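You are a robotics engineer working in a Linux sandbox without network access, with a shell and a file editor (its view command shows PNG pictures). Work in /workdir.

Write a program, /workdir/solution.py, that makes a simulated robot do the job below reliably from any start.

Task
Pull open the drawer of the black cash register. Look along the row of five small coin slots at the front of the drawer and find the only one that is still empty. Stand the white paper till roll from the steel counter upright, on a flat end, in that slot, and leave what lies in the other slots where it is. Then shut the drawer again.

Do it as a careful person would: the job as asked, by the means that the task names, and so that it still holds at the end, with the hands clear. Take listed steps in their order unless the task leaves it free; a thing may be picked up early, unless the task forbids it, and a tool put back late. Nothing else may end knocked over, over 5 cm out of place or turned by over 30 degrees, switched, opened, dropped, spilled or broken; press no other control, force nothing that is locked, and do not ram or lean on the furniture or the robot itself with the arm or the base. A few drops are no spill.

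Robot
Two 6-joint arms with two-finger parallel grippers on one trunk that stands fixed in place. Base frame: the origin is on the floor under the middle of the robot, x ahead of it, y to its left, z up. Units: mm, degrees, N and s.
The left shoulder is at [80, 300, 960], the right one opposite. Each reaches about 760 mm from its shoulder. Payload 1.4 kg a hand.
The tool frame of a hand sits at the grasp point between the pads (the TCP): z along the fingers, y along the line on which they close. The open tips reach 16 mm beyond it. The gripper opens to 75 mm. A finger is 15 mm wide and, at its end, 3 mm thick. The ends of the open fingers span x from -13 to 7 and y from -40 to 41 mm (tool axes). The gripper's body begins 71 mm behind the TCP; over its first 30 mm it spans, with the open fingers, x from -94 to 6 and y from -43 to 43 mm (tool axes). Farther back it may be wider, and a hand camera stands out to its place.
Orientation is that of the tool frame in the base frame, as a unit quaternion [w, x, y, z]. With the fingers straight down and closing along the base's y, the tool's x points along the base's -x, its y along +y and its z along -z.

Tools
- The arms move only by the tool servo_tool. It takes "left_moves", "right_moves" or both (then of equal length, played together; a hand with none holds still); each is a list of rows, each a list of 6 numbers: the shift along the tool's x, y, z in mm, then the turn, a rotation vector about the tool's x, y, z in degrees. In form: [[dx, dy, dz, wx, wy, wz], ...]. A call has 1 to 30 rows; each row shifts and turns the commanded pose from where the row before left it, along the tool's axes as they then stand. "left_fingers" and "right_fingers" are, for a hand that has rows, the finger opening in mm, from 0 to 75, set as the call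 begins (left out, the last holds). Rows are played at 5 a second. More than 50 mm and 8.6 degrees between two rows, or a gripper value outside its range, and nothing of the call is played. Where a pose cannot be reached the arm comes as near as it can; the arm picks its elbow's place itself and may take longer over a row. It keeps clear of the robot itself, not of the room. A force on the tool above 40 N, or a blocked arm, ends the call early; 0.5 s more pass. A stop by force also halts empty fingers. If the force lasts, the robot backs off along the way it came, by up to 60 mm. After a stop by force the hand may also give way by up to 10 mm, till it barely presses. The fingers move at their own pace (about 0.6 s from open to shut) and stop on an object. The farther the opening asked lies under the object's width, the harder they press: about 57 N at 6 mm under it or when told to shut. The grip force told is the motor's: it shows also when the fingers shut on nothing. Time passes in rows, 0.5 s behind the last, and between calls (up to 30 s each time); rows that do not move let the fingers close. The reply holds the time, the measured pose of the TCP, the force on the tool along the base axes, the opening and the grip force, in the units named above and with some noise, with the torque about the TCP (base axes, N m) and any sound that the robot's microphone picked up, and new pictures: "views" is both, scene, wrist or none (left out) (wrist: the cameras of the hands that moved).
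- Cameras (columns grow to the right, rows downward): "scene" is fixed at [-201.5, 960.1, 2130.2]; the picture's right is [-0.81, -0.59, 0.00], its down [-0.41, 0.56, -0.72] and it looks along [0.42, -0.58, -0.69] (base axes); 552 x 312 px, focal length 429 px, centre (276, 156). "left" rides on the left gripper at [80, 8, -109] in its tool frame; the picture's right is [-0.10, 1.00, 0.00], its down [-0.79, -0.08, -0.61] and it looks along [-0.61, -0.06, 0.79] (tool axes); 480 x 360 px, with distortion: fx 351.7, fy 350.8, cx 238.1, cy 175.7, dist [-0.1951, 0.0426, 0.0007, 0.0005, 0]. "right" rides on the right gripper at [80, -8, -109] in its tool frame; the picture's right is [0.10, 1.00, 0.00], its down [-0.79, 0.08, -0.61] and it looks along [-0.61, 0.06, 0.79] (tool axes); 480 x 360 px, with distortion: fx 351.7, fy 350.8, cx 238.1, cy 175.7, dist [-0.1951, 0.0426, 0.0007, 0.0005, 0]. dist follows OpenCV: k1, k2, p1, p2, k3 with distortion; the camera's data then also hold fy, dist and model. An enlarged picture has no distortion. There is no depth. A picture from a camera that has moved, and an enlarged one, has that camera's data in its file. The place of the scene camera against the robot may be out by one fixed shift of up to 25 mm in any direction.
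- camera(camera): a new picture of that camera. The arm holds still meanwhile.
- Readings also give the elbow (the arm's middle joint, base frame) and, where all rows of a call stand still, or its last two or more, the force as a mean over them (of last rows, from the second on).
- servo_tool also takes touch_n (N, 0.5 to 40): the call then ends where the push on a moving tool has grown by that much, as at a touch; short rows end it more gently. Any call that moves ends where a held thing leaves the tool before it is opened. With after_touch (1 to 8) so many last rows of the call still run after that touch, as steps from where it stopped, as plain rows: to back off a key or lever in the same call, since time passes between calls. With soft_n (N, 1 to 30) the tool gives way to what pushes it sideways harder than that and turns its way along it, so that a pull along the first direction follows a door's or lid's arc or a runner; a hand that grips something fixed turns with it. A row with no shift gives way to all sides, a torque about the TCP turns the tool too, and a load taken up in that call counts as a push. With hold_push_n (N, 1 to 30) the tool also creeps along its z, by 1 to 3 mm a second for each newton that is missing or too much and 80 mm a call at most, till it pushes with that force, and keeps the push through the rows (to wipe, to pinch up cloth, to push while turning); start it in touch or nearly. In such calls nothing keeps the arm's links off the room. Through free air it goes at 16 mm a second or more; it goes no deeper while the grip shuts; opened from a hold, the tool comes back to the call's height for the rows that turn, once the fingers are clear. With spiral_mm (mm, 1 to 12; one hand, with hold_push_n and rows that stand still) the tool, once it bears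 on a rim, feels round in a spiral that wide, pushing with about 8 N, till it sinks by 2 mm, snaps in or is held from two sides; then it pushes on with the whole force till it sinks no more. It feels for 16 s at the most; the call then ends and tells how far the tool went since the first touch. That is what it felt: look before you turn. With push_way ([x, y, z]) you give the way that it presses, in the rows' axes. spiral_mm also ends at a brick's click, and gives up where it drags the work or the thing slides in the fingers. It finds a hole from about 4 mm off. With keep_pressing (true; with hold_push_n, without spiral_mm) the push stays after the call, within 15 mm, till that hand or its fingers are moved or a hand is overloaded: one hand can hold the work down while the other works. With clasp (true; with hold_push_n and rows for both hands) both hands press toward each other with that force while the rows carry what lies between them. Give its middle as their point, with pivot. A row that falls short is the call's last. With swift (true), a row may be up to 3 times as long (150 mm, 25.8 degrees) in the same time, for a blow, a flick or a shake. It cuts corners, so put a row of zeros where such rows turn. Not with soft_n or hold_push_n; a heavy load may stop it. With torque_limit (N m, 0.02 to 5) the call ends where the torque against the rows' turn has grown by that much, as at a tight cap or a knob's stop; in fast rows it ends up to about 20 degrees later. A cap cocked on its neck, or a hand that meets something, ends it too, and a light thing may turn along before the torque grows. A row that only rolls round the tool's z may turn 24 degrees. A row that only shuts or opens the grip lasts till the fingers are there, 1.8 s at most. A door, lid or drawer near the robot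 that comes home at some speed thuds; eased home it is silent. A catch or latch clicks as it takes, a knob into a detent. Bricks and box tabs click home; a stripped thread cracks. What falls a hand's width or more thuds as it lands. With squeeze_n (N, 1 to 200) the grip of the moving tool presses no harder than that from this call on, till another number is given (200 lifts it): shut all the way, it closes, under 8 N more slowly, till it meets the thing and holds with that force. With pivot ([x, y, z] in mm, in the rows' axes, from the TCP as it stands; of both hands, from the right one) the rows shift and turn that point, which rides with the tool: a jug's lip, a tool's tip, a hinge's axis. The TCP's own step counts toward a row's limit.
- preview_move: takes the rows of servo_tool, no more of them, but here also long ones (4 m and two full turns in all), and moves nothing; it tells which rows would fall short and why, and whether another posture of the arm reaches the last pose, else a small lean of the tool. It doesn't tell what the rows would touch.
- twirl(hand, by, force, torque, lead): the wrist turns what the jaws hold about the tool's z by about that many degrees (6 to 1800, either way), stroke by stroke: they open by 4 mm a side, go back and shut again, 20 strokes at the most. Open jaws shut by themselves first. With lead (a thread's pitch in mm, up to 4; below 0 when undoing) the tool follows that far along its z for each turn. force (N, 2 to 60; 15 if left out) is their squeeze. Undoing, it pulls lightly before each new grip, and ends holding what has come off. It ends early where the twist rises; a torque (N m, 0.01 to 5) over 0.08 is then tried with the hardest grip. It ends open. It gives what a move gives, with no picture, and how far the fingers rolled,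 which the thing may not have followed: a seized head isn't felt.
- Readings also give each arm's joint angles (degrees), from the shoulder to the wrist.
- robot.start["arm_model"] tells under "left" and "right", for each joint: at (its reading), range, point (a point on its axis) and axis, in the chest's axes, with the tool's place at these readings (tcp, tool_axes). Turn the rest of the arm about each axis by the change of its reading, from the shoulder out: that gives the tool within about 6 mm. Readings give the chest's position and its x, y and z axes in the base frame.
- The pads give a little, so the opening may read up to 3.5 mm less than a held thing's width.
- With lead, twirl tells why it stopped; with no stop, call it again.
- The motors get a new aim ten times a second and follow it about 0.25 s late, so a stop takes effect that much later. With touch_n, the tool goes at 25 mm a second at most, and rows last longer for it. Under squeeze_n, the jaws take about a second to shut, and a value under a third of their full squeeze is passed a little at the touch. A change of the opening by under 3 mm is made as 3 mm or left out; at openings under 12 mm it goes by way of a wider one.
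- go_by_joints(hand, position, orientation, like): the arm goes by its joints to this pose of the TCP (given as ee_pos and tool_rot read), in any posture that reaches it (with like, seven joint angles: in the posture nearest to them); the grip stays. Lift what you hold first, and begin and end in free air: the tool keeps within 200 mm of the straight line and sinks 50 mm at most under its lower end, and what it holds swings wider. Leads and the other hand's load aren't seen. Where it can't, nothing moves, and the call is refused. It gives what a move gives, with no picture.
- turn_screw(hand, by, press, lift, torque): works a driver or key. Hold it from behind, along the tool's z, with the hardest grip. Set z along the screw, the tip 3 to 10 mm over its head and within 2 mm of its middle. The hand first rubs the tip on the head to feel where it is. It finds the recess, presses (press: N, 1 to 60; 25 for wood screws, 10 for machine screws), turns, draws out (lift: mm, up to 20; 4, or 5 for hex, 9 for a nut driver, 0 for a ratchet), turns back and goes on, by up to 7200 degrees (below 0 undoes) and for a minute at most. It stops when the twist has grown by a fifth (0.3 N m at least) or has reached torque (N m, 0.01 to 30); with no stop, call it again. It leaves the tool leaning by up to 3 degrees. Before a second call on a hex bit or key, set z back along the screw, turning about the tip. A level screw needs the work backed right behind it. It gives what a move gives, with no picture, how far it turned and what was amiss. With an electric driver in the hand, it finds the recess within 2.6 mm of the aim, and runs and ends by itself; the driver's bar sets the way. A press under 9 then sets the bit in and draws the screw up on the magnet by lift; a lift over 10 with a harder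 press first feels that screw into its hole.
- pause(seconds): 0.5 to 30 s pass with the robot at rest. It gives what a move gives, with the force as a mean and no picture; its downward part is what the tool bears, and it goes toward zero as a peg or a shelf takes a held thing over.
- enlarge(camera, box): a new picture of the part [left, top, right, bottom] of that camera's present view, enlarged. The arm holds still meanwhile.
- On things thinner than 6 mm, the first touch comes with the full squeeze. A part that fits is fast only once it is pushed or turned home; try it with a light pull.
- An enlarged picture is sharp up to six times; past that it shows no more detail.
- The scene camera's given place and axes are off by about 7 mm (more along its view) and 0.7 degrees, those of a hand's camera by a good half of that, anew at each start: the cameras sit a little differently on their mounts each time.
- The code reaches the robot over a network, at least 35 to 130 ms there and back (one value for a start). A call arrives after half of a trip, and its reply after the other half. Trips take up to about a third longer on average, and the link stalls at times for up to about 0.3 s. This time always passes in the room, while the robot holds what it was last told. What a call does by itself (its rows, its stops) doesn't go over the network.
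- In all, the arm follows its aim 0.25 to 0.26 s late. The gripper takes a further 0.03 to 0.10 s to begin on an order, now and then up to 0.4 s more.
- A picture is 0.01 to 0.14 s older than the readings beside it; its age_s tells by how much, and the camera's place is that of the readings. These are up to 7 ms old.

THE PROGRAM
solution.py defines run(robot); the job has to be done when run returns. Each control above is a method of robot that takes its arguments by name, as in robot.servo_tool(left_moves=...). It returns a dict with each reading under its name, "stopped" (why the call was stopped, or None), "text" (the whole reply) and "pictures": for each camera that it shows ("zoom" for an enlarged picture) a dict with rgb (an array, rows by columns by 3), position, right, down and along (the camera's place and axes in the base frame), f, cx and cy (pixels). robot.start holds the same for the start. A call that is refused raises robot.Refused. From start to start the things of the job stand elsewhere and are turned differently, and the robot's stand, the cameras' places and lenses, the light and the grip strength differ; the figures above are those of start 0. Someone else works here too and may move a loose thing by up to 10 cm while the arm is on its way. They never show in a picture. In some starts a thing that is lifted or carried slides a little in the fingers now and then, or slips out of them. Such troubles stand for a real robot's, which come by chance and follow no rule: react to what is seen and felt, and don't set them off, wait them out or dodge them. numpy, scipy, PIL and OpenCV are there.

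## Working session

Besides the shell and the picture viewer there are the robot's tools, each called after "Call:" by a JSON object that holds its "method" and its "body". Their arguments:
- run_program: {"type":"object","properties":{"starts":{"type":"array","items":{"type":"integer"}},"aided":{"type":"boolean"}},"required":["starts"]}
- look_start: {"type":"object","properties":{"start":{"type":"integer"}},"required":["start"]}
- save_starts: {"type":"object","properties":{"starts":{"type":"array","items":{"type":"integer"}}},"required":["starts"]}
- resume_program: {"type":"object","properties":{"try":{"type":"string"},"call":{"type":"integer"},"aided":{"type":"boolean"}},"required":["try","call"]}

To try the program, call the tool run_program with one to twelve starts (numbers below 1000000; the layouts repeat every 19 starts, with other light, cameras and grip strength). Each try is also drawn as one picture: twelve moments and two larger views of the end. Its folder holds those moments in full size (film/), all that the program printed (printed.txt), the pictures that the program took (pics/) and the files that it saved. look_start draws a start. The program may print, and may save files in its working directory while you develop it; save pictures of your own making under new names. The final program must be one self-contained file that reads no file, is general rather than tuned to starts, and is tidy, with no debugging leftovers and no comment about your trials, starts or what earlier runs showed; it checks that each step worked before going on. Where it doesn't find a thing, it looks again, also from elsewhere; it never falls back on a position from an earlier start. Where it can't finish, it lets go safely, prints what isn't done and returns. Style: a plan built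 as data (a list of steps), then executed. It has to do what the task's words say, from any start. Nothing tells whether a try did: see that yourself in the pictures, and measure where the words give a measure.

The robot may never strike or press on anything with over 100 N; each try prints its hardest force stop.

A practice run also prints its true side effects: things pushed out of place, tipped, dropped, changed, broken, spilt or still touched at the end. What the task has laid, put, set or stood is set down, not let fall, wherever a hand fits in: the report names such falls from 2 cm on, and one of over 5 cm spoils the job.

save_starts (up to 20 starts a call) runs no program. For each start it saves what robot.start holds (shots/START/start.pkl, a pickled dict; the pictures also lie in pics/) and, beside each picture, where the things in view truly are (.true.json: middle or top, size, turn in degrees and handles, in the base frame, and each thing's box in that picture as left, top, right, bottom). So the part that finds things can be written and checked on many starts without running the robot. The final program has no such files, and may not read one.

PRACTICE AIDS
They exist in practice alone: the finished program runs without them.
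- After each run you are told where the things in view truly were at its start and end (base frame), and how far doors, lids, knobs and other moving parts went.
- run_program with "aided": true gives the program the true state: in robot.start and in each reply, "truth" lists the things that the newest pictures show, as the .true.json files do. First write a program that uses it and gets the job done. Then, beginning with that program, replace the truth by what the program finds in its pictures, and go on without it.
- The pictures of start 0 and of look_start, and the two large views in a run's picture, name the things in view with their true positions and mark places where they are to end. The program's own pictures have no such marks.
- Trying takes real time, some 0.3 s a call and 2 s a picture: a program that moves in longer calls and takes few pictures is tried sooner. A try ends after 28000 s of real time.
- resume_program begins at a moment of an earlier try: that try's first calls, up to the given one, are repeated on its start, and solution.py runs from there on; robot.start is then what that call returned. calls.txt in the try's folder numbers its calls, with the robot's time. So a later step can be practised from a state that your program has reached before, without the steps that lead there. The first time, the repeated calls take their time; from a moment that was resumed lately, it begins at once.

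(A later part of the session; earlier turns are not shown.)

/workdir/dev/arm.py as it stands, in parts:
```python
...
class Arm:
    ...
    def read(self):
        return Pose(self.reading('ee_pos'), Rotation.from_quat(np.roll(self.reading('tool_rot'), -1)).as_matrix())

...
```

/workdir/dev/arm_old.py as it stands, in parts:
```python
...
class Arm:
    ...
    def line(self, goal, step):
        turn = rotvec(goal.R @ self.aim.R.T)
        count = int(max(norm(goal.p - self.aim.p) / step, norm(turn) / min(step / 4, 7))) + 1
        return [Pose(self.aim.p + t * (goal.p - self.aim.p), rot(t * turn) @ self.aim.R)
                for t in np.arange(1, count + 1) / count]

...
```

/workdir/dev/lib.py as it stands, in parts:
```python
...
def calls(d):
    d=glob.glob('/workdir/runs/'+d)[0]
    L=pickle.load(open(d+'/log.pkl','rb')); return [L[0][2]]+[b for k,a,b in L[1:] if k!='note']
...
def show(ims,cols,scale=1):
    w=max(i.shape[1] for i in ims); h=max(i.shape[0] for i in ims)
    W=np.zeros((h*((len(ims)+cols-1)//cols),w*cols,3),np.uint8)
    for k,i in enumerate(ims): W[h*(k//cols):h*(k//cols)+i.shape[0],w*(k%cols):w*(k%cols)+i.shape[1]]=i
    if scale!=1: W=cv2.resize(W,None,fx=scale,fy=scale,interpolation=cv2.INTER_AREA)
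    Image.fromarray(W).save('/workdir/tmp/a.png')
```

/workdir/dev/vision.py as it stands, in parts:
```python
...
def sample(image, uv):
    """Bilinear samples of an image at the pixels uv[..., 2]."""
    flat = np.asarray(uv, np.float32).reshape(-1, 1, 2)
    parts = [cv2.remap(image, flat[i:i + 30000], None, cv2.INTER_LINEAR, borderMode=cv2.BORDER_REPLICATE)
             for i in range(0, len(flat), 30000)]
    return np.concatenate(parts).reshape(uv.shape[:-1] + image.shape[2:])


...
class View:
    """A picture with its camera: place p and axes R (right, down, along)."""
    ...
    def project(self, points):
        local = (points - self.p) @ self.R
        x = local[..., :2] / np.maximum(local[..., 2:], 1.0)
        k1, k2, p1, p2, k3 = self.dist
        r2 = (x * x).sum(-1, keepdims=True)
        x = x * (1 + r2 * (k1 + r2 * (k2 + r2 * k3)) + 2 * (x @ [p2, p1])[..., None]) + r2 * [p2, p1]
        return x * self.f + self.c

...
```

```bash
cd /workdir && python3 dev/sum.py '033*' | cut -c1-900; cat dev/lib.py; diff <(grep -n "def sight_held" -A16 dev/job_025.py) <(grep -n "def sight_held" -A16 dev/job.py)
```

```text
start0 T0,60 G28,65 C42/124 p44,h7,z20 o(11,-1,-2|3) o(-2,-2,1|0) o(1,1,-1|2) D-3>1,f1 R2,1 F(-12,2,-1|0.92,1.00) G28,65 S14c0
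start1 T1,62 G28,64 C56/155 p44,h-15,z22 o(-4,-0,-2|1) o(-14,-19,14|32) o(14,18,-9|9) o(4,6,-5|3) 
   !![53] stand the roll in the slot: the roll in the hand is not to be seen
   ASIDE p44,h-10,z19 o(-5,1,-3|1) o(-14,-19,14|31) o(13,17,-9|11) o(4,6,-6|4) 
   !![93] stand the roll in the slot: the roll in the hand is not to be seen
   ASIDE p44,h-10,z22 o(-5,1,-3|1) o(-10,-19,11|31) o(9,19,-7|8) 
   !![126] stand the roll in the slot: the roll in the hand is not to be seen
   ASIDE p44,h-7,z21 o(-7,2,-3|0) o(-13,-17,10|31) o(13,17,-7|9) 
   !![159] stand the roll in the slot: the roll in the hand is not to be seen
   ASIDE p44,h-8,z23 o(-6,1,-3|0) o(-5,-8,-2|29) o(4,8,6|9) o(3,4,-6|3) o(1,-0,3|4) 
   !![194] stand the roll in the slot: the roll in the hand is not to be seen
   ASIDE
start10 T1,59 G28,65 C40/99 p44,h6,z21 o(-3,11,-0|4) o(-2,-2,0|0) D-3>2,f3 R1,1 F(-8,-0,1|1.00,1.00) G28,65 S14c-0
start11 T0,59 G28,65 C43/90 p44,h-9,z19 o(-3,-2,-3|1) o(-12,-18,8|33) o(12,19,-13|10) 
   !![44] stand the roll in the slot: the roll in the hand is not to be seen
   ASIDE p44,h-6,z20 o(-11,-17,3|32) o(11,20,-14|16) 
   !![71] stand the roll in the slot: the roll in the hand is not to be seen
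   ASIDE p44,h-7,z20 o(-1,-3,-4|1) o(-9,-13,1|33) o(8,19,-8|15) 
   !![100] stand the roll in the slot: the roll in the hand is not to be seen
   ASIDE p44,h-7,z20 o(0,-4,-3|1) o(-2,-2,1|0) D-3>1,f2 R1,1 F(-7,1,-1|1.00,0.62) G28,65 S14c-0
start2 T1,57 G28,66 C47/111 p44,h-1,z20 o(-6,-5,-1|1) o(-1,-2,0|1) D-3>1,f3 R1,1 F(-7,-1,0|0.93,1.00) G28,65 S14c0
start3 T2,61 G28,64 C54/135 p32,h-16,z20 o(-19,-5,-4|2) o(-1,-1,-0|1) D-3>2,f1 R4,1 F(5,-2,-1|1.00,0.88) G28,65 S14c-1
start4 T0,61 G28,66 C38/127 p44,h-11,z19 o(-11,2,-1|2) o(-12,-18,10|33) L4 o(13,17,-10|16) o(2,3,1|8) 
   !![49] stand the roll in the slot: the roll in the hand is not to be seen
   ASIDE p40,h-3,z23 o(-7,0,-3|2) o(-8,-12,3|29) o(8,10,0|10) o(1,2,-2|3) D-3>19,f5 o(-0,0,-1|2) D-3>17,f6 o(-1,-1,-1|3) 
   !![95] stand the roll in the slot: the roll in the hand is not to be seen
   ASIDE p40,h-3,z19 o(-7,1,-20|1) o(0,-0,-0|0) D-3>0,f2 R0,1 F(1,-2,-0|1.00,1.00) G28,64 S14c-2
start5 T3,55 G28,64 C55/151 p44,h-5,z19 o(-13,6,-3|2) o(-2,-2,1|0) D-3>1,f2 R1,0 F(-11,2,-1|1.00,0.75) G27,65 S14c-2
start6 T0,60 G28,66 C54/147 p44,h-11,z19 o(12,4,-3|3) o(-0,1,-1|0) D-3>0,f2 R2,1 F(-8,1,-2|1.00,0.88) G28,64 S14c0
start7 T-1,59 G28,65 C40/116 p44,h0,z20 o(-13,-3,-1|1) o(-7,-14,3|32) o(8,19,-4|13) o(-0,1,3|7) 
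   !![45] stand the roll in the slot: the roll in the hand is not to be seen
   ASIDE p44,h-9,z20 o(-10,-3,-3|1) o(-8,-12,0|32) o(7,17,-1|12) o(-1,0,1|3) 
   !![79] stand the roll in the slot: the roll in the hand is not to be seen
   ASIDE p44,h-9,z19 
   !![99] bring the roll over the slot: the roll slipped out of the fingers
   p44,h-15,z23 o(-9,-3,-3|1) o(-9,-16,6|32) o(7,20,-3|10) o(1,2,1|5) 
   !![126] stand the roll in the slot: the roll in the hand is not to be seen
   ASIDE p44,h-8,z20 
   !![144] pick up the roll: the roll slipped out of the fingers
   p44,h-8,z20 o(-11,-3,-1|0) o(-9,-14,3|32) o(10,18,-6|14) 
   !![169] stand the roll in the slot: the roll in the hand is not to be seen
   ASIDE p44,h-7,z22 o(-10,-3,-2|2) o(-13,-17,11|30) o(12,19,-10|11) o(4,6,0|6) 
   !![208] stand the roll in the slot: the roll in the hand is not to be seen
   ASIDE
start8 T2,61 G28,64 C58/143 p40,h-14,z19 o(-2,11,-3|3) o(-5,-10,-4|35) o(4,5,2|11) o(2,1,-1|8) 
   !![46] stand the roll in the slot: the roll in the hand is not to be seen
   ASIDE p40,h-15,z21 o(-2,11,-4|8) L4 o(-6,-13,1|32) o(7,11,-9|8) 
   !![75] stand the roll in the slot: the roll in the hand is not to be seen
   ASIDE p40,h-14,z22 o(-3,12,-2|3) o(-8,-14,5|32) o(10,11,-10|13) o(1,0,-2|4) 
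   !![107] stand the roll in the slot: the roll in the hand is not to be seen
   ASIDE p40,h-16,z21 [125]heard: thud, thud 
   !![125] pick up the roll: the roll slipped out of the fingers
   
   stop[139] stopped in row 7 (left hand): the arm was blocked (hand on something outside); the command
   
   !![139] pick up the roll: a move was cut short: stopped in row 7 (left hand): the arm was blocked (hand on
   
   stop[155] stopped in row 7 (left hand): the arm was blocked (hand on something outside); the command
   
   !![155] pick up the roll: a move was cut short: stopped in row 7 (left hand): the arm was blocked (hand on
   
   !![161] find the roll: the roll is not where it was
   
   !![162] find the roll: the roll is not where it was
   
   stop[171] stopped in row 5 (left hand): the arm was blocked (hand on something outside); the command
   
   !![171] pick up the roll: a move was cut short: stopped in row 5 (left hand): the arm was blocked (hand on
   
   !![176] find the roll: a move was cut short: out of reach
  
start9 T3,56 G28,63 C48/123 p40,h-9,z21 o(0,-11,-3|0) o(-1,-2,-1|0) o(0,0,0|0) D-3>-2,f2 R0,0 F(-9,1,-1|1.00,0.75) G28,65 S14c-1
import sys,glob,pickle,time
sys.path.insert(0,'/workdir/dev')
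exec(open('/workdir/dev/vision.py').read()+open('/workdir/dev/arm.py').read())
from PIL import Image
np.set_printoptions(precision=1,suppress=True,linewidth=200)
def calls(d):
    d=glob.glob('/workdir/runs/'+d)[0]
    L=pickle.load(open(d+'/log.pkl','rb')); return [L[0][2]]+[b for k,a,b in L[1:] if k!='note']
def draw(v,pieces,matched,k=2,gamma=0.7):
    im=cv2.resize((255*(v.rgb/255)**gamma).astype(np.uint8),None,fx=k,fy=k,interpolation=cv2.INTER_CUBIC)
    for (a,b,_),m in zip(v.project(pieces),matched):
        if np.abs([a,b]).max()<3000: cv2.line(im,tuple(((a+.5)*k*16-8).astype(int)),tuple(((b+.5)*k*16-8).astype(int)),(0,160,255) if m else (255,0,0),1,cv2.LINE_AA,4)
    return im
def show(ims,cols,scale=1):
    w=max(i.shape[1] for i in ims); h=max(i.shape[0] for i in ims)
    W=np.zeros((h*((len(ims)+cols-1)//cols),w*cols,3),np.uint8)
    for k,i in enumerate(ims): W[h*(k//cols):h*(k//cols)+i.shape[0],w*(k%cols):w*(k%cols)+i.shape[1]]=i
    if scale!=1: W=cv2.resize(W,None,fx=scale,fy=scale,interpolation=cv2.INTER_AREA)
    Image.fromarray(W).save('/workdir/tmp/a.png')
1,17c1,17
< 298:    def sight_held(self):
< 299-        """Correct the left hand by where the right hand's camera sees the roll in it."""
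< 300-        hand = self.left
< 301-        centre, axis = hand.pose(self.held[0]), hand.pose.R @ self.held[1]
< 302-        view = self.right.look()
< 303-        seen = track_roll(view, centre, axis, 35)
< 304-        seen = fit_roll(self.right.look_closer(view, seen.centre + grid(*[[-35, 35]] * 3)), seen.centre, seen.axis)
< 305-        note('observed', c=seen.centre - self.seat, d=seen.centre - centre, a=seen.axis * 57.3, m=tuple(seen[2:]))
< 306-        check(seen.outline > 0.4, 'the roll in the hand is not to be seen')
< 307-        hand.correct(Pose(centre, np.eye(3)), Pose(seen.centre, rot(np.degrees(np.cross(axis, seen.axis)))))
< 308-        return seen
< 309-
< 310-    def bring_roll(self, attempt):
< 311-        seat = self.seat
< 312-        self.carry(np.array([(self.roll[0] + min(self.roll[0], seat[0])) / 2, self.roll[1], seat[2] + 77]), np.inf, 20)
< 313-        for up in (77, 55):
< 314-            self.carry(seat + up * UP, 8, 20)
---
> 399:    def sight_held(self):
> 400-        """Correct the left hand, and the roll's tilt in it, by where the right hand's camera sees the roll."""
> 401-        hand = self.left
> 402-        centre, axis = hand.pose(self.held.centre), hand.pose.R @ self.held.axis
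> 403-        view = self.right.look()
> 404-        seen = track_roll(view, centre, axis, 35, 15)
> 405-        seen = fit_roll(self.right.look_closer(view, seen.centre + grid(*[[-35, 35]] * 3)), seen.centre, seen.axis)
> 406-        note('observed', c=seen.centre - self.seat, d=seen.centre - centre, a=seen.axis * 57.3, m=tuple(seen[2:]))
> 407-        check(seen.outline > 0.4, 'the roll in the hand is not to be seen')
> 408-        hand.shift = hand.shift + seen.centre - centre
> 409-        self.held = self.held._replace(axis=seen.axis @ hand.pose.R)
> 410-        return seen
> 411-
> 412-    def bring_roll(self, attempt):
> 413-        """Carry the roll low over the counter to the drawer's side, then up and across to the slot."""
> 414-        lean, (x, _, _) = self.lean(), self.drawer.local(self.roll.centre)
> 415-        if self.beside_drawer(self.roll.centre) > 70:
```

```bash
cd /workdir && cat dev/notes.py; python3 dev/notes.py -oobserved 033_start1 | head -30; grep -n "def stand_roll" -A28 dev/job_025.py
```

```text
import sys,pickle,glob,numpy as np
np.set_printoptions(precision=1,suppress=True,linewidth=200)
def fmt(v):
    if isinstance(v,(float,np.floating)): return f'{v:.2f}'
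    if isinstance(v,tuple): return '('+','.join(fmt(x) for x in v)+')'
    return str(v)
def dump(d,calls=False,only=None):
    L=pickle.load(open(d+'/log.pkl','rb')); n=0; truth={}
    for k,a,b in L:
        if k=='note':
            if only is None or a in only: print(f'  [{n}]',a,' '.join(f'{x}={fmt(y)}' for x,y in b.items() if x not in('R','pose')), (truth if a in('observed','pulled','held') else ''))
        elif k!='start':
            n+=1
            for t in b.get('truth') or []:
                if 'roll' in t['name']: truth['roll']=(t['centre'],t['tilt'])
                if 'drawer' in t['name']: truth['dr']=t['now']
            if k=='servo_tool' and(calls or (b['stopped'] and 'as much as was asked' not in b['stopped'])):
                s='left' if 'left_moves' in a else 'right'
                print(n,s,len(a[s+'_moves']),b['time_s'],b[s+'_ee_pos'],b[s+'_contact_force'],b[s+'_opening'],np.round(b[s+'_joint angles']).astype(int).tolist(),(b['stopped'] or '')[:70])
if __name__=='__main__':
    only=[a[2:].split(',') for a in sys.argv if a.startswith('-o')]
    for p in sys.argv[1:]:
        if p[0]!='-':
            for d in sorted(glob.glob('/workdir/runs/'+p)): print('==',d[14:]); dump(d,'-c' in sys.argv,only[0] if only else None)
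== 033_start1
  [37] observed c=[-2.8  0.7 75.7] d=[-3.9 -0.3 -2. ] a=[ 0.1 -0.7 57.3] m=(0.66,0.00,0.37) {'dr': 291.6, 'roll': ([450.0, -36.0, 1024.0], 1)}
  [41] observed c=[-13.3 -17.9  58.6] d=[-14.3 -18.8  13.8] a=[-18.8 -25.5  47.8] m=(0.62,0.25,0.45) {'dr': 291.6, 'roll': ([452.0, -37.0, 992.0], 1)}
  [48] observed c=[13.3 15.4 40.8] d=[13.5 18.1 -9.3] a=[-4.4 -7.9 56.6] m=(0.41,0.25,0.50) {'dr': 291.6, 'roll': ([466.0, -21.0, 986.0], 33)}
  [53] observed c=[ 2.3  5.3 42.5] d=[ 3.7  6.1 -4.7] a=[ 1.4 -2.5 57.2] m=(0.34,0.25,0.50) {'dr': 291.6, 'roll': ([454.0, -33.0, 990.0], 39)}
  [77] observed c=[-5.2  3.7 79.4] d=[-5.1  0.9 -2.5] a=[-0.6 -0.9 57.3] m=(0.69,0.00,0.36) {'dr': 291.6, 'roll': ([447.0, -33.0, 1027.0], 1)}
  [81] observed c=[-14.9 -18.4  58.9] d=[-14.  -18.7  13.9] a=[-18.  -25.4  48.1] m=(0.59,0.25,0.44) {'dr': 291.6, 'roll': ([450.0, -38.0, 993.0], 2)}
  [88] observed c=[14.5 13.5 41.8] d=[13.  17.3 -8.6] a=[-6.2 -9.2 56.2] m=(0.41,0.25,0.49) {'dr': 292.2, 'roll': ([468.0, -23.0, 986.0], 33)}
  [93] observed c=[ 2.8  7.  39.2] d=[ 4.1  6.4 -6.2] a=[ 1.5 -3.5 57.2] m=(0.34,0.25,0.48) {'dr': 292.2, 'roll': ([455.0, -32.0, 987.0], 40)}
  [117] observed c=[-3.9  2.4 74.4] d=[-5.3  0.9 -2.5] a=[-0.1 -0.5 57.3] m=(0.66,0.00,0.36) {'dr': 292.2, 'roll': ([449.0, -35.0, 1022.0], 0)}
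  [120] observed c=[ -8.5 -20.   56.9] d=[-10.2 -18.7  10.9] a=[-13.3 -28.2  48.1] m=(0.59,0.25,0.45) {'dr': 292.2, 'roll': ([453.0, -40.0, 994.0], 1)}
  [126] observed c=[ 9.2 16.8 41.6] d=[ 9.  19.4 -7. ] a=[-6.4 -4.2 56.8] m=(0.38,0.25,0.50) {'dr': 292.2, 'roll': ([462.0, -21.0, 987.0], 32)}
  [150] observed c=[-4.5  2.7 73.6] d=[-6.7  2.  -3. ] a=[ 0.3  0.2 57.3] m=(0.66,0.00,0.36) {'dr': 292.2, 'roll': ([449.0, -35.0, 1021.0], 1)}
  [154] observed c=[-12.5 -16.1  54.7] d=[-12.6 -16.6  10.2] a=[-17.8 -25.   48.4] m=(0.59,0.25,0.45) {'dr': 292.2, 'roll': ([452.0, -39.0, 992.0], 1)}
  [159] observed c=[12.5 14.8 40.3] d=[12.8 16.9 -7. ] a=[-4.6 -8.1 56.5] m=(0.38,0.25,0.50) {'dr': 292.2, 'roll': ([466.0, -23.0, 986.0], 32)}
  [182] observed c=[-5.   1.1 72.7] d=[-6.3  1.  -3.2] a=[ 0.3 -0.1 57.3] m=(0.66,0.00,0.38) {'dr': 292.2, 'roll': ([448.0, -36.0, 1021.0], 1)}
  [185] observed c=[-5.3 -9.3 41.9] d=[-5.  -8.2 -2.1] a=[-12.4 -25.8  49.6] m=(0.41,0.25,0.46) {'dr': 292.2, 'roll': ([452.0, -39.0, 992.0], 1)}
  [188] observed c=[ 2.   8.  52.5] d=[3.9 8.1 6. ] a=[-6.5 -5.6 56.7] m=(0.47,0.25,0.50) {'dr': 292.2, 'roll': ([456.0, -28.0, 997.0], 29)}
  [191] observed c=[ 2.3  4.  40.2] d=[ 3.   3.9 -5.6] a=[ 2.2  1.5 57.2] m=(0.44,0.25,0.51) {'dr': 292.2, 'roll': ([454.0, -36.0, 990.0], 34)}
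  [194] observed c=[ 2.7 -0.1 47.9] d=[ 0.7 -0.1  2.8] a=[-3.1 -2.6 57.2] m=(0.38,0.25,0.49) {'dr': 292.2, 'roll': ([455.0, -39.0, 995.0], 31)}
```

```bash
cd /workdir && cat > dev/h1.py <<'EOF'
exec(open('/workdir/dev/lib.py').read())
ims=[]
for d,n in (('033_start1',37),('033_start1',41),('033_start11',39),('033_start0',40)):
    C=calls(d)
    while 'zoom' not in C[n].get('pictures',{}): n+=1
    ims.append(np.asarray(C[n]['pictures']['zoom']['rgb'],np.uint8)); ims.append(np.asarray(C[n-1]['pictures']['right']['rgb'],np.uint8))
show(ims,4,0.8)
EOF
python3 dev/h1.py
```

```text
(no output)
```

View /workdir/tmp/a.png

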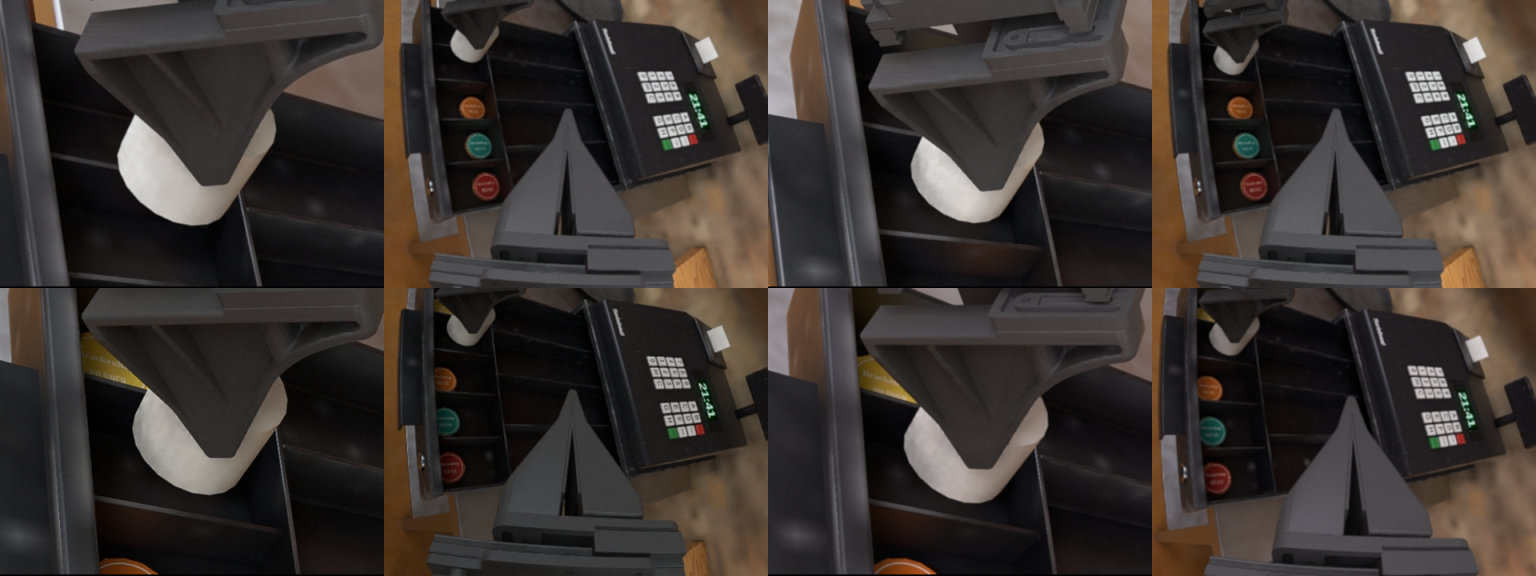

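```bash
cd /workdir && python3 dev/notes.py -c 033_start8 | awk '/^1(1[0-9]|[2-7][0-9]) |\[1(1[0-9]|[2-7][0-9])\]/' | grep -v settle | cut -c1-220; python3 - <<'EOF'
exec(open('/workdir/dev/lib.py').read())
C=calls('033_start8')
for n in range(118,135):
    print(n,[ (t['centre'],t['tilt']) for t in C[n].get('truth') or [] if 'roll' in t['name']])
EOF
```

```text
110 left 16 217.7 [511.9, 175.1, 1011.5] [-3.0, 1.9, -1.6] 47.9 [17, 14, 0, 89, 34, 98, 15] 
111 left 5 219.3 [514.6, 172.5, 995.5] [0.8, 0.9, 0.2] 47.9 [18, 15, 0, 93, 29, 100, 15] 
112 left 11 222.1 [513.4, 174.2, 964.6] [1.6, -0.2, 0.8] 47.9 [18, 15, 0, 99, 23, 100, 15] 
  [112] aside p=([513.  182.4 957.4],[[-0.7  0.   0.7]
113 left 2 223.1 [513.1, 173.8, 965.4] [2.1, -0.2, -0.5] 47.9 [18, 15, 0, 99, 23, 100, 16] 
114 left 4 224.6 [514.4, 174.0, 966.1] [1.4, -1.3, 0.8] 74.9 [18, 15, 0, 99, 22, 100, 16] 
115 left 7 226.6 [510.7, 172.7, 996.6] [0.1, 0.8, -2.1] 74.9 [18, 13, 0, 96, 27, 101, 16] 
116 left 7 228.6 [469.0, 174.0, 1062.5] [0.0, 0.3, -2.4] 74.9 [20, 4, 0, 90, 41, 102, 17] 
117 left 11 231.4 [324.0, 295.4, 1131.5] [0.1, -1.4, -2.0] 74.9 [0, -11, 0, 80, 80, 84, -20] 
118 left 1 232.2 [324.0, 295.4, 1131.5] [0.4, -1.6, -2.6] 74.9 [1, -11, 0, 80, 80, 84, -20] 
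  [118] roll c=[511.4 168.2 940.1] a=[-2.7  3.2 57.1] m=(1.00,1.00,0.68) 
119 left 12 237.3 [406.2, 207.1, 992.8] [-0.2, 0.8, 2.1] 74.9 [14, -4, 0, 111, 37, 87, 0] 
120 left 1 238.0 [406.1, 207.1, 992.7] [0.9, 1.6, 1.4] 74.9 [14, -4, 0, 111, 37, 87, 0] 
  [120] roll c=[499.5 171.1 927.1] a=[ 0.7  0.4 57.3] m=(1.00,1.00,0.66) 
121 left 9 240.6 [451.7, 181.8, 973.3] [-0.5, 1.0, 2.0] 74.9 [15, 1, 0, 114, 20, 87, 2] 
122 left 1 241.4 [451.7, 181.8, 973.2] [-0.4, 0.2, 1.9] 74.9 [15, 1, 0, 114, 20, 87, 2] 
  [122] roll c=[499.1 170.1 927. ] a=[ 0.1 -0.  57.3] m=(1.00,1.00,0.61) 
123 left 9 244.1 [495.6, 171.4, 950.1] [-2.1, 1.0, 1.0] 74.9 [15, 8, 0, 117, 2, 88, 2] 
124 left 4 245.6 [496.8, 170.7, 951.3] [-0.2, 0.3, 3.1] 45.5 [15, 8, 0, 117, 2, 88, 2] 
  [124] grasp w=45.50 rel=[-2.4  0.6 21.2] pitch=40.00 head=-16.46 q=[ 15.4   7.6 117.3   2.1  87.5   1.9] 
125 left 7 247.7 [491.9, 172.8, 979.3] [0.2, -0.4, -0.6] 0.0 [15, 4, 0, 114, 8, 87, 1] stopped in row 6 (left hand): the held thing left the tool; the comman
  [125] carry q=[ 15.2   4.5 114.2   8.   87.1   1.4] e=[-0.1  0.7  3. ] w=0.00 
  [125] trouble step=pick up the roll why=the roll slipped out of the fingers 
126 left 2 248.6 [491.5, 172.0, 979.8] [1.4, -1.8, -1.1] 0.0 [15, 4, 0, 114, 8, 87, 1] 
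127 left 4 250.4 [491.6, 172.2, 979.9] [1.4, -0.5, -2.5] 59.5 [15, 4, 0, 114, 8, 87, 1] 
128 left 7 252.4 [487.0, 173.3, 1012.6] [-0.1, 0.2, -2.7] 59.5 [16, 2, 0, 110, 14, 87, 1] 
129 left 6 254.1 [448.0, 185.0, 1055.9] [1.0, -1.2, -1.9] 59.5 [15, -8, 0, 110, 24, 87, 1] 
130 left 14 257.5 [326.7, 295.4, 1126.4] [-1.2, -0.5, -3.2] 74.9 [1, -9, 0, 80, 81, 85, -20] 
131 left 1 258.3 [326.7, 295.4, 1126.4] [-1.9, -0.4, -3.2] 74.9 [1, -9, 0, 80, 81, 85, -20] 
132 left 18 264.5 [232.2, 374.9, 1192.6] [0.1, 0.0, 1.4] 74.9 [9, -42, 0, 98, 78, 111, -77] 
133 left 1 265.3 [232.3, 374.9, 1192.6] [0.4, -0.5, 2.2] 74.9 [9, -42, 0, 98, 78, 111, -77] 
134 left 30 273.8 [225.3, 242.3, 1131.8] [0.4, -0.7, 3.6] 74.9 [-8, -40, 0, 104, 77, 70, 35] 
135 left 12 276.7 [238.8, 214.3, 1159.9] [0.1, -0.4, 0.5] 74.9 [-15, -40, 0, 106, 77, 55, 72] 
136 left 1 277.5 [238.8, 214.3, 1159.9] [-0.4, -1.0, 0.3] 74.9 [-15, -40, 0, 106, 77, 55, 72] 
  [136] roll c=[1026.   865.4  868.7] a=[11.1 55.8 -6.7] m=(0.72,0.38,0.30) 
137 left 30 288.7 [629.7, 591.3, 1055.9] [-2.2, -2.9, -3.1] 74.9 [-36, 66, 0, 8, 48, 55, 13] 
138 left 15 292.3 [705.1, 713.3, 1012.4] [-0.4, -0.7, 3.5] 74.9 [-35, 80, 0, 14, -3, 72, -23] 
139 left 7 294.9 [701.8, 716.0, 1002.5] [4.4, 2.2, 1.4] 74.9 [-36, 85, 0, 5, 1, 71, -24] stopped in row 7 (left hand): the arm was blocked (hand on something o
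  [139] trouble step=pick up the roll why=a move was cut short: stopped in row 7 (left hand): the arm was blocked (hand on 
140 left 2 295.9 [702.1, 715.8, 1001.7] [-2.7, -1.3, -0.7] 74.9 [-36, 84, 0, 6, 0, 71, -24] 
141 left 4 297.2 [702.1, 715.8, 1001.7] [-2.7, -2.0, -0.1] 74.9 [-36, 84, 0, 6, 0, 71, -24] 
142 left 7 299.2 [696.3, 715.1, 1008.2] [-1.8, -0.5, -1.8] 74.9 [-36, 83, 0, 5, 5, 71, -24] 
143 left 6 301.0 [668.8, 711.2, 1061.8] [-6.1, -5.6, -6.3] 74.9 [-38, 76, 0, 2, 18, 67, -25] 
144 left 30 307.8 [468.5, 471.1, 1110.8] [-6.7, -3.2, -5.8] 74.9 [-26, 2, 0, 87, 39, 72, -35] 
145 left 11 310.5 [324.7, 295.8, 1133.7] [0.3, 0.7, -2.3] 74.9 [1, -11, 0, 80, 80, 85, -20] 
146 left 1 311.3 [324.7, 295.8, 1133.7] [0.0, 0.7, -1.4] 74.9 [1, -11, 0, 80, 80, 85, -20] 
147 left 18 317.9 [237.1, 374.0, 1188.5] [0.3, -2.7, 4.0] 74.9 [9, -41, 0, 98, 78, 112, -76] 
148 left 1 318.6 [237.3, 373.6, 1188.3] [1.3, 0.3, 2.1] 74.9 [9, -41, 0, 98, 78, 112, -76] 
149 left 30 328.3 [219.1, 241.9, 1135.1] [-0.9, 2.2, 3.8] 74.9 [-9, -42, 0, 104, 78, 69, 35] 
150 left 12 331.2 [231.6, 213.1, 1164.8] [0.9, 0.8, 1.1] 74.9 [-16, -42, 0, 106, 77, 54, 72] 
151 left 1 332.0 [231.6, 213.1, 1164.8] [0.1, 0.3, 1.4] 74.9 [-16, -42, 0, 106, 77, 54, 72] 
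  [151] roll c=[1005.1  818.3  881.8] a=[ 31.8 -47.6   2.2] m=(0.66,0.50,0.36) 
152 left 30 343.4 [635.9, 583.5, 1055.9] [0.5, -1.1, 0.0] 74.9 [-35, 62, 0, 14, 44, 56, 10] 
153 left 14 346.8 [714.2, 690.9, 997.2] [-5.9, -3.9, 1.4] 74.9 [-34, 75, 0, 24, -6, 71, -22] 
154 left 9 349.3 [713.4, 693.7, 995.9] [-4.8, -5.4, 4.7] 74.9 [-34, 77, 0, 20, -4, 70, -23] 
155 left 7 351.9 [706.8, 704.1, 998.7] [-2.6, -2.0, 0.0] 74.9 [-35, 77, 0, 20, -4, 71, -23] stopped in row 7 (left hand): the arm was blocked (hand on something o
  [155] trouble step=pick up the roll why=a move was cut short: stopped in row 7 (left hand): the arm was blocked (hand on 
156 left 3 353.1 [705.8, 707.0, 996.3] [0.4, -2.4, 3.9] 74.9 [-35, 79, 0, 15, -1, 71, -23] 
157 left 4 354.4 [705.8, 707.0, 996.1] [1.9, -1.3, 3.4] 74.9 [-35, 79, 0, 15, -1, 71, -23] 
158 left 7 356.4 [693.9, 713.1, 1011.2] [-1.0, -0.1, -0.5] 74.9 [-36, 76, 0, 16, 3, 71, -24] 
159 left 10 359.0 [656.6, 702.5, 1039.9] [6.7, 5.3, 0.6] 74.9 [-37, 55, 0, 51, -10, 70, -24] 
160 left 25 364.7 [322.5, 293.2, 1134.3] [-0.7, 0.6, -2.5] 74.9 [1, -11, 0, 80, 81, 85, -20] 
161 left 1 365.5 [322.5, 293.1, 1134.3] [-0.2, 1.2, -2.9] 74.9 [1, -11, 0, 80, 81, 85, -20] 
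  [161] roll c=[1572.7 -584.6  901.3] a=[ 38.5 -42.3  -3.4] m=(0.72,0.38,0.22) 
  [161] trouble step=find the roll why=the roll is not where it was 
162 left 1 368.6 [322.5, 293.1, 1134.5] [-0.2, 0.5, -1.8] 74.9 [1, -11, 0, 80, 81, 85, -20] 
  [162] roll c=[1559.7 -579.4  904. ] a=[ 40.3 -40.3  -6. ] m=(0.66,0.25,0.22) 
  [162] trouble step=find the roll why=the roll is not where it was 
163 left 1 372.1 [322.5, 293.0, 1134.6] [-0.3, 0.6, -1.4] 74.9 [1, -11, 0, 80, 81, 85, -20] 
164 left 18 378.8 [239.9, 371.5, 1187.9] [0.6, -0.9, 2.7] 74.9 [10, -41, 0, 98, 77, 112, -75] 
165 left 1 379.6 [239.9, 371.5, 1187.8] [-0.4, 0.2, 2.4] 74.9 [10, -41, 0, 98, 77, 112, -75] 
166 left 30 389.2 [220.6, 242.5, 1132.8] [-0.3, -4.0, -1.3] 74.9 [-8, -42, 0, 104, 77, 70, 36] 
167 left 12 392.1 [232.6, 213.3, 1162.7] [-0.1, -0.8, 1.6] 74.9 [-15, -43, 0, 106, 77, 56, 73] 
168 left 1 392.9 [232.6, 213.3, 1162.7] [0.6, -1.2, 0.3] 74.9 [-15, -43, 0, 106, 77, 56, 73] 
  [168] roll c=[1013.3  826.5  878. ] a=[ 32.1 -47.4   1.9] m=(0.66,0.50,0.35) 
169 left 30 404.9 [619.7, 591.9, 1055.4] [-0.4, -0.3, 0.5] 74.9 [-37, 63, 0, 12, 48, 54, 9] 
170 left 15 408.5 [702.4, 715.0, 999.5] [-1.6, -0.7, 4.7] 74.9 [-36, 80, 0, 14, -2, 70, -25] 
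171 left 5 410.7 [703.6, 713.3, 997.9] [-6.9, -4.8, -1.7] 74.9 [-36, 84, 0, 7, 1, 71, -25] stopped in row 5 (left hand): the arm was blocked (hand on something o
  [171] trouble step=pick up the roll why=a move was cut short: stopped in row 5 (left hand): the arm was blocked (hand on 
172 left 2 411.8 [701.8, 714.1, 995.7] [6.3, 4.0, 4.8] 74.9 [-36, 84, 0, 7, 2, 70, -25] 
173 left 4 413.1 [701.4, 714.4, 995.8] [4.3, 3.3, 2.4] 74.9 [-36, 84, 0, 7, 2, 70, -25] 
174 left 7 415.1 [695.2, 713.8, 1000.4] [0.1, -0.5, -1.2] 74.9 [-36, 78, 0, 14, 4, 70, -25] 
175 left 8 417.3 [665.9, 711.4, 1050.9] [0.9, 1.1, -2.2] 74.9 [-38, 77, 0, 2, 20, 67, -26] 
176 left 30 421.1 [516.3, 514.0, 1114.3] [-3.0, -0.3, -2.0] 74.9 [-29, 42, 0, 20, 81, 70, -38] 
  [176] trouble step=find the roll why=a move was cut short: out of reach 
118 [([499.0, 174.0, 925.0], 0)]
119 [([499.0, 174.0, 925.0], 0)]
120 [([499.0, 174.0, 925.0], 0)]
121 [([499.0, 174.0, 925.0], 0)]
122 [([499.0, 174.0, 925.0], 0)]
123 [([499.0, 174.0, 925.0], 0)]
124 [([494.0, 175.0, 925.0], 1)]
125 [([131.0, 252.0, 24.0], 90)]
126 [([133.0, 252.0, 23.0], 90)]
127 [([133.0, 252.0, 23.0], 90)]
128 [([133.0, 252.0, 23.0], 90)]
129 [([133.0, 252.0, 23.0], 90)]
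130 [([133.0, 252.0, 23.0], 90)]
131 [([133.0, 252.0, 23.0], 90)]
132 [([133.0, 252.0, 23.0], 90)]
133 [([133.0, 252.0, 23.0], 90)]
134 [([133.0, 252.0, 23.0], 90)]
```

View /workdir/runs/033_start8/film.png

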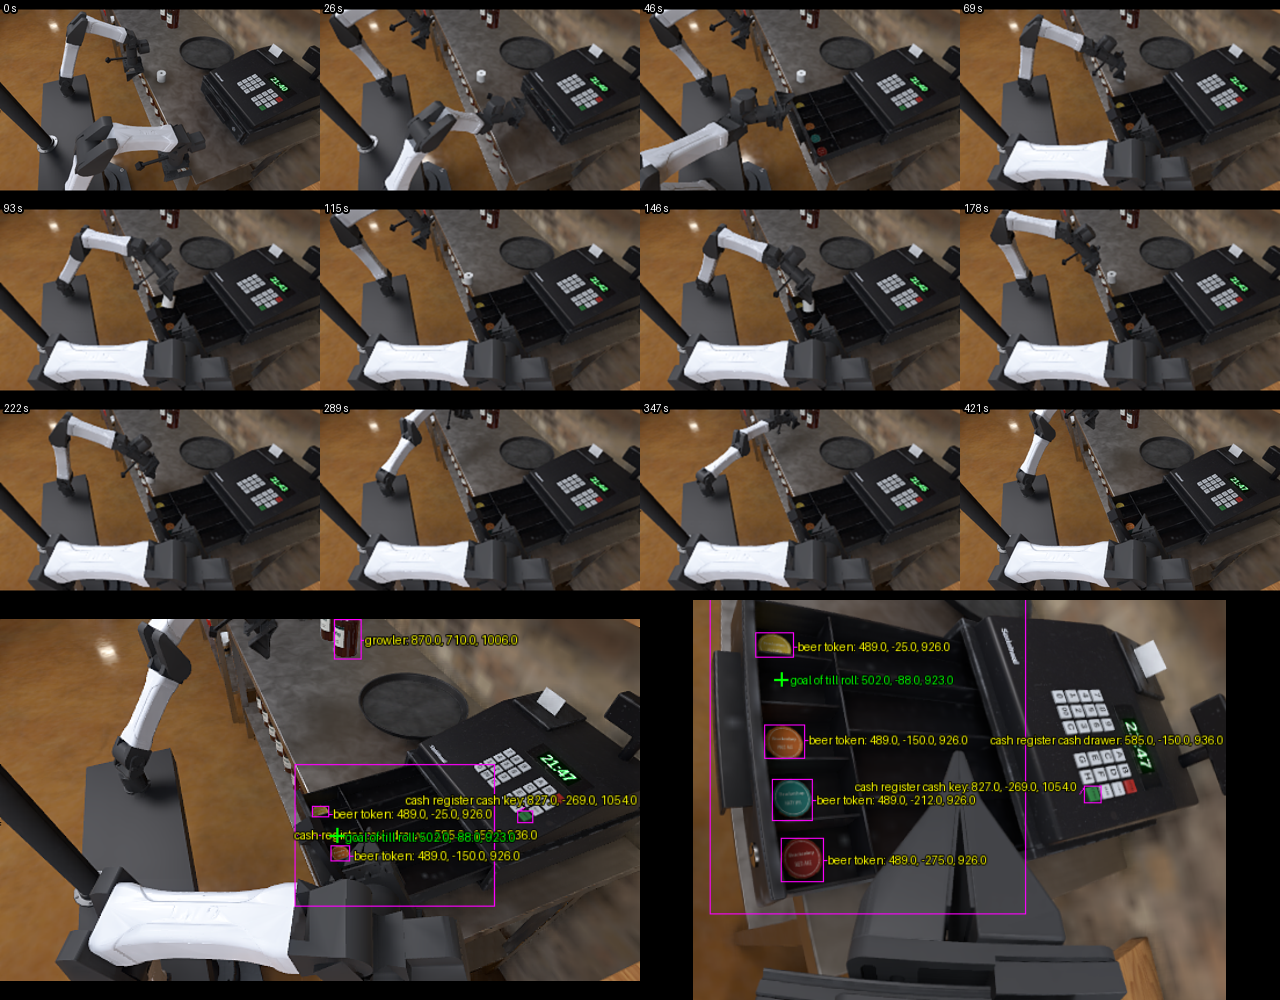

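```bash
cd /workdir && cat > dev/edge.py <<'EOF'
exec(open('/workdir/dev/lib.py').read())
ims=[]
for s in (1,8,4,10,0,3):
    C=calls(f'033_start{s}')
    v=View(C[0]['pictures']['scene'])
    reg=[t for t in C[0]['truth'] if 'drawer' in t['name']][0]['centre']
    # top view of the plane z=900
    X,Y=np.meshgrid(np.arange(1100,300,-2.),np.arange(700,-500,-2.),indexing='ij')
    im=sample(v.rgb,v.project(np.stack([X,Y,0*X+900],-1))); im=(255*(im/255)**0.7).astype(np.uint8).copy()
    for x in range(400,700,50): cv2.line(im,(0,(1100-x)//2),(25,(1100-x)//2),(255,255,0),1); cv2.putText(im,str(x),(27,(1100-x)//2+4),0,0.4,(255,255,0))
    for x in range(400,700,50): cv2.line(im,(330,(1100-x)//2),(340,(1100-x)//2),(255,255,0),1)
    cv2.putText(im,f'{s} reg {reg}',(200,20),0,0.5,(255,255,0))
    ims.append(im)
show(ims,3,0.9)
EOF
python3 dev/edge.py
```

```text
(no output)
```

View /workdir/tmp/a.png

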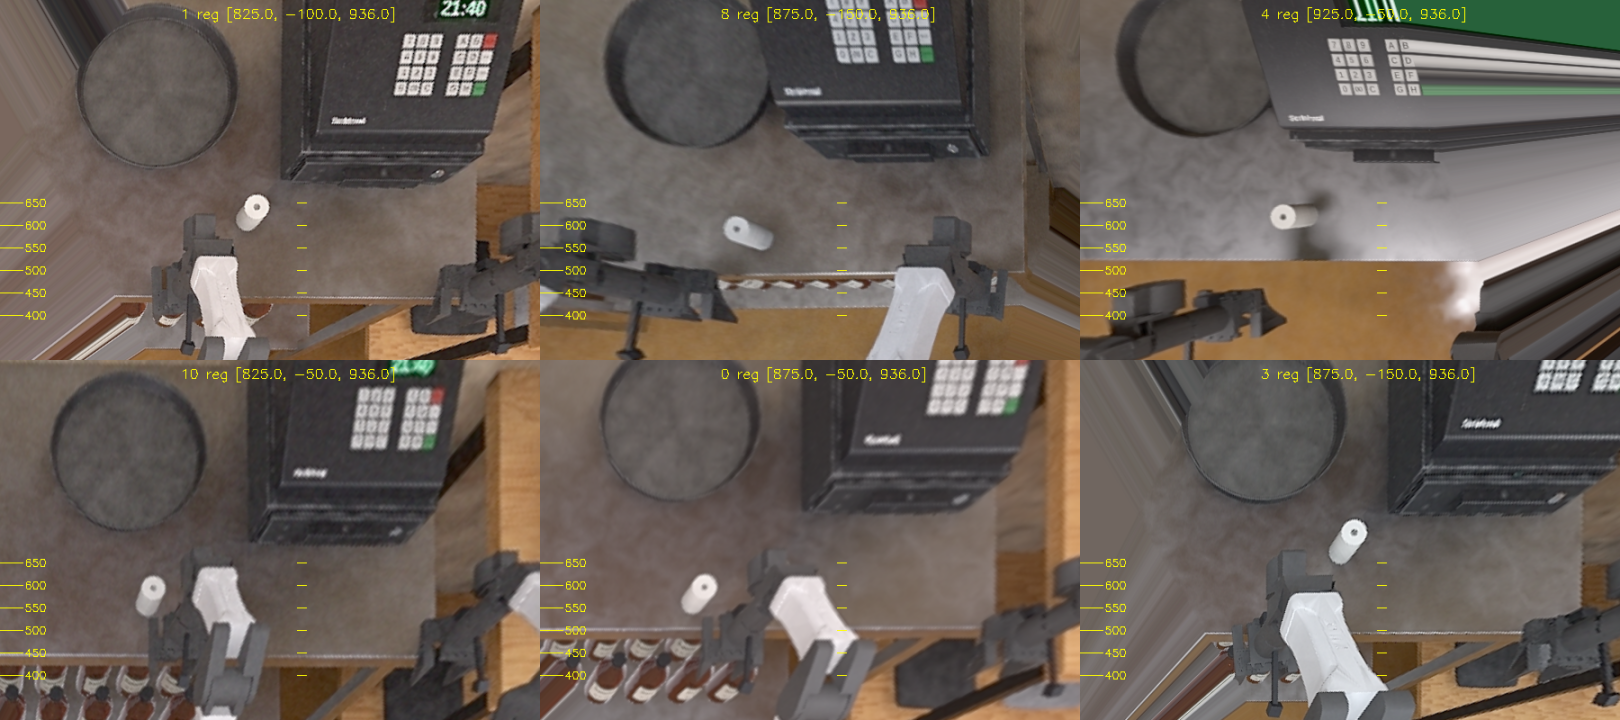

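```bash
cd /workdir && cat dev/slips.py | head -30; python3 dev/slips.py 2>&1 | tail -40; cat dev/plan1.py
```

```text
exec(open('/workdir/dev/lib.py').read())
for p in sys.argv[1:]:
  for d in sorted(glob.glob('/workdir/runs/'+p)):
    try: L=pickle.load(open(d+'/log.pkl','rb'))
    except Exception: continue
    C=[(k,a,b) for k,a,b in L if k!='note']; g=None; way=0
    for n,(k,a,b) in enumerate(C):
        if k!='servo_tool': continue
        if a.get('left_fingers')==0 and b['left_opening']>40: g=(b['time_s'],np.array(b['left_ee_pos'])); way=0; last=g[1]
        elif g and 'left_moves' in a:
            way+=norm(np.array(b['left_ee_pos'])-last); last=np.array(b['left_ee_pos'])
            if 'left the tool' in (b['stopped'] or '') or (b['left_opening']<40 and 'left_fingers' not in a):
                nxt=next(([t for t in c[2].get('truth') or [] if 'roll' in t['name']] for c in C[n+1:] if c[2].get('pictures') and any('roll' in t['name'] for t in c[2].get('truth') or [])),[None])[0]
                print(d[14:],n,'dt %.1f'%(b['time_s']-g[0]),'moved',last-g[1],'way %.0f'%way,'at',last,'w',b['left_opening'],'rows',len(a['left_moves']),(b['stopped'] or '')[:18],'->',nxt and (nxt['centre'],nxt['tilt']),[l for l in b['text'].split('\n') if 'heard' in l]); g=None
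import sys,pickle,time
exec(open('/workdir/solution.py').read())
class R: start=pickle.load(open('/workdir/shots/0/start.pkl','rb'))
job=Job(R); L=pickle.load(open('/workdir/tmp/layouts.pkl','rb'))
def desc(p): return p and 'pitch %.0f z %.0f head %.0f'%(np.degrees(np.arctan2(-p.R[2,2],-p.R[2,0])),p.p[2]-900,azimuth(np.cross(p.R[:,1],UP)))
def go(tag,c,a):
    job.roll=Cylinder(np.array(c,float),np.array(a,float)); t=time.time(); g=job.grasp(); t=time.time()-t
    if not g: print(tag,'none %.1f'%t); return
    job.held=Cylinder(g.local(job.roll.centre),job.roll.axis@g.R); l=job.lean_at_slot(job.held); s=''
    if l[1] is None or tag[0]=='x':
        t1=time.time(); p=job.pose_aside(); s='aside %s lean %.0f t %.1f'%(desc(p),tilt(p.R@job.held.axis),time.time()-t1)
    print(tag,desc(g),'slot %.0f %s'%l,'t %.1f'%t,s)
for s,l in L.items():
    job.register=Pose([*l['handle'][:2],900],np.eye(3)); job.opening=288; job.slot=SLOT_Y[1]
    if len(sys.argv)<2: go(str(s),l['roll'],UP); continue
    if s not in eval(sys.argv[1]): continue
    print('==',l['handle']); D=job.drawer
    go('x by wall',D([100,190,25]),UP); go('slot1',D([100,125,55]),UP); go('slot2',D([88,62,48]),UP); go('slot2 front',D([68,62,48]),UP)
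    for t in (30,54,-30,-54,90): go('slot1 tilt%d'%t,D([100,125,69 if t!=90 else 55]),rot([-t,0,0])@UP)
    go('slot1 lying x',D([95,125,55]),[1,0,0])
    for az in (0,45,90,135): go('counter lying %d'%az,D([110,240,25]),rot([0,0,az])[:,0])
```

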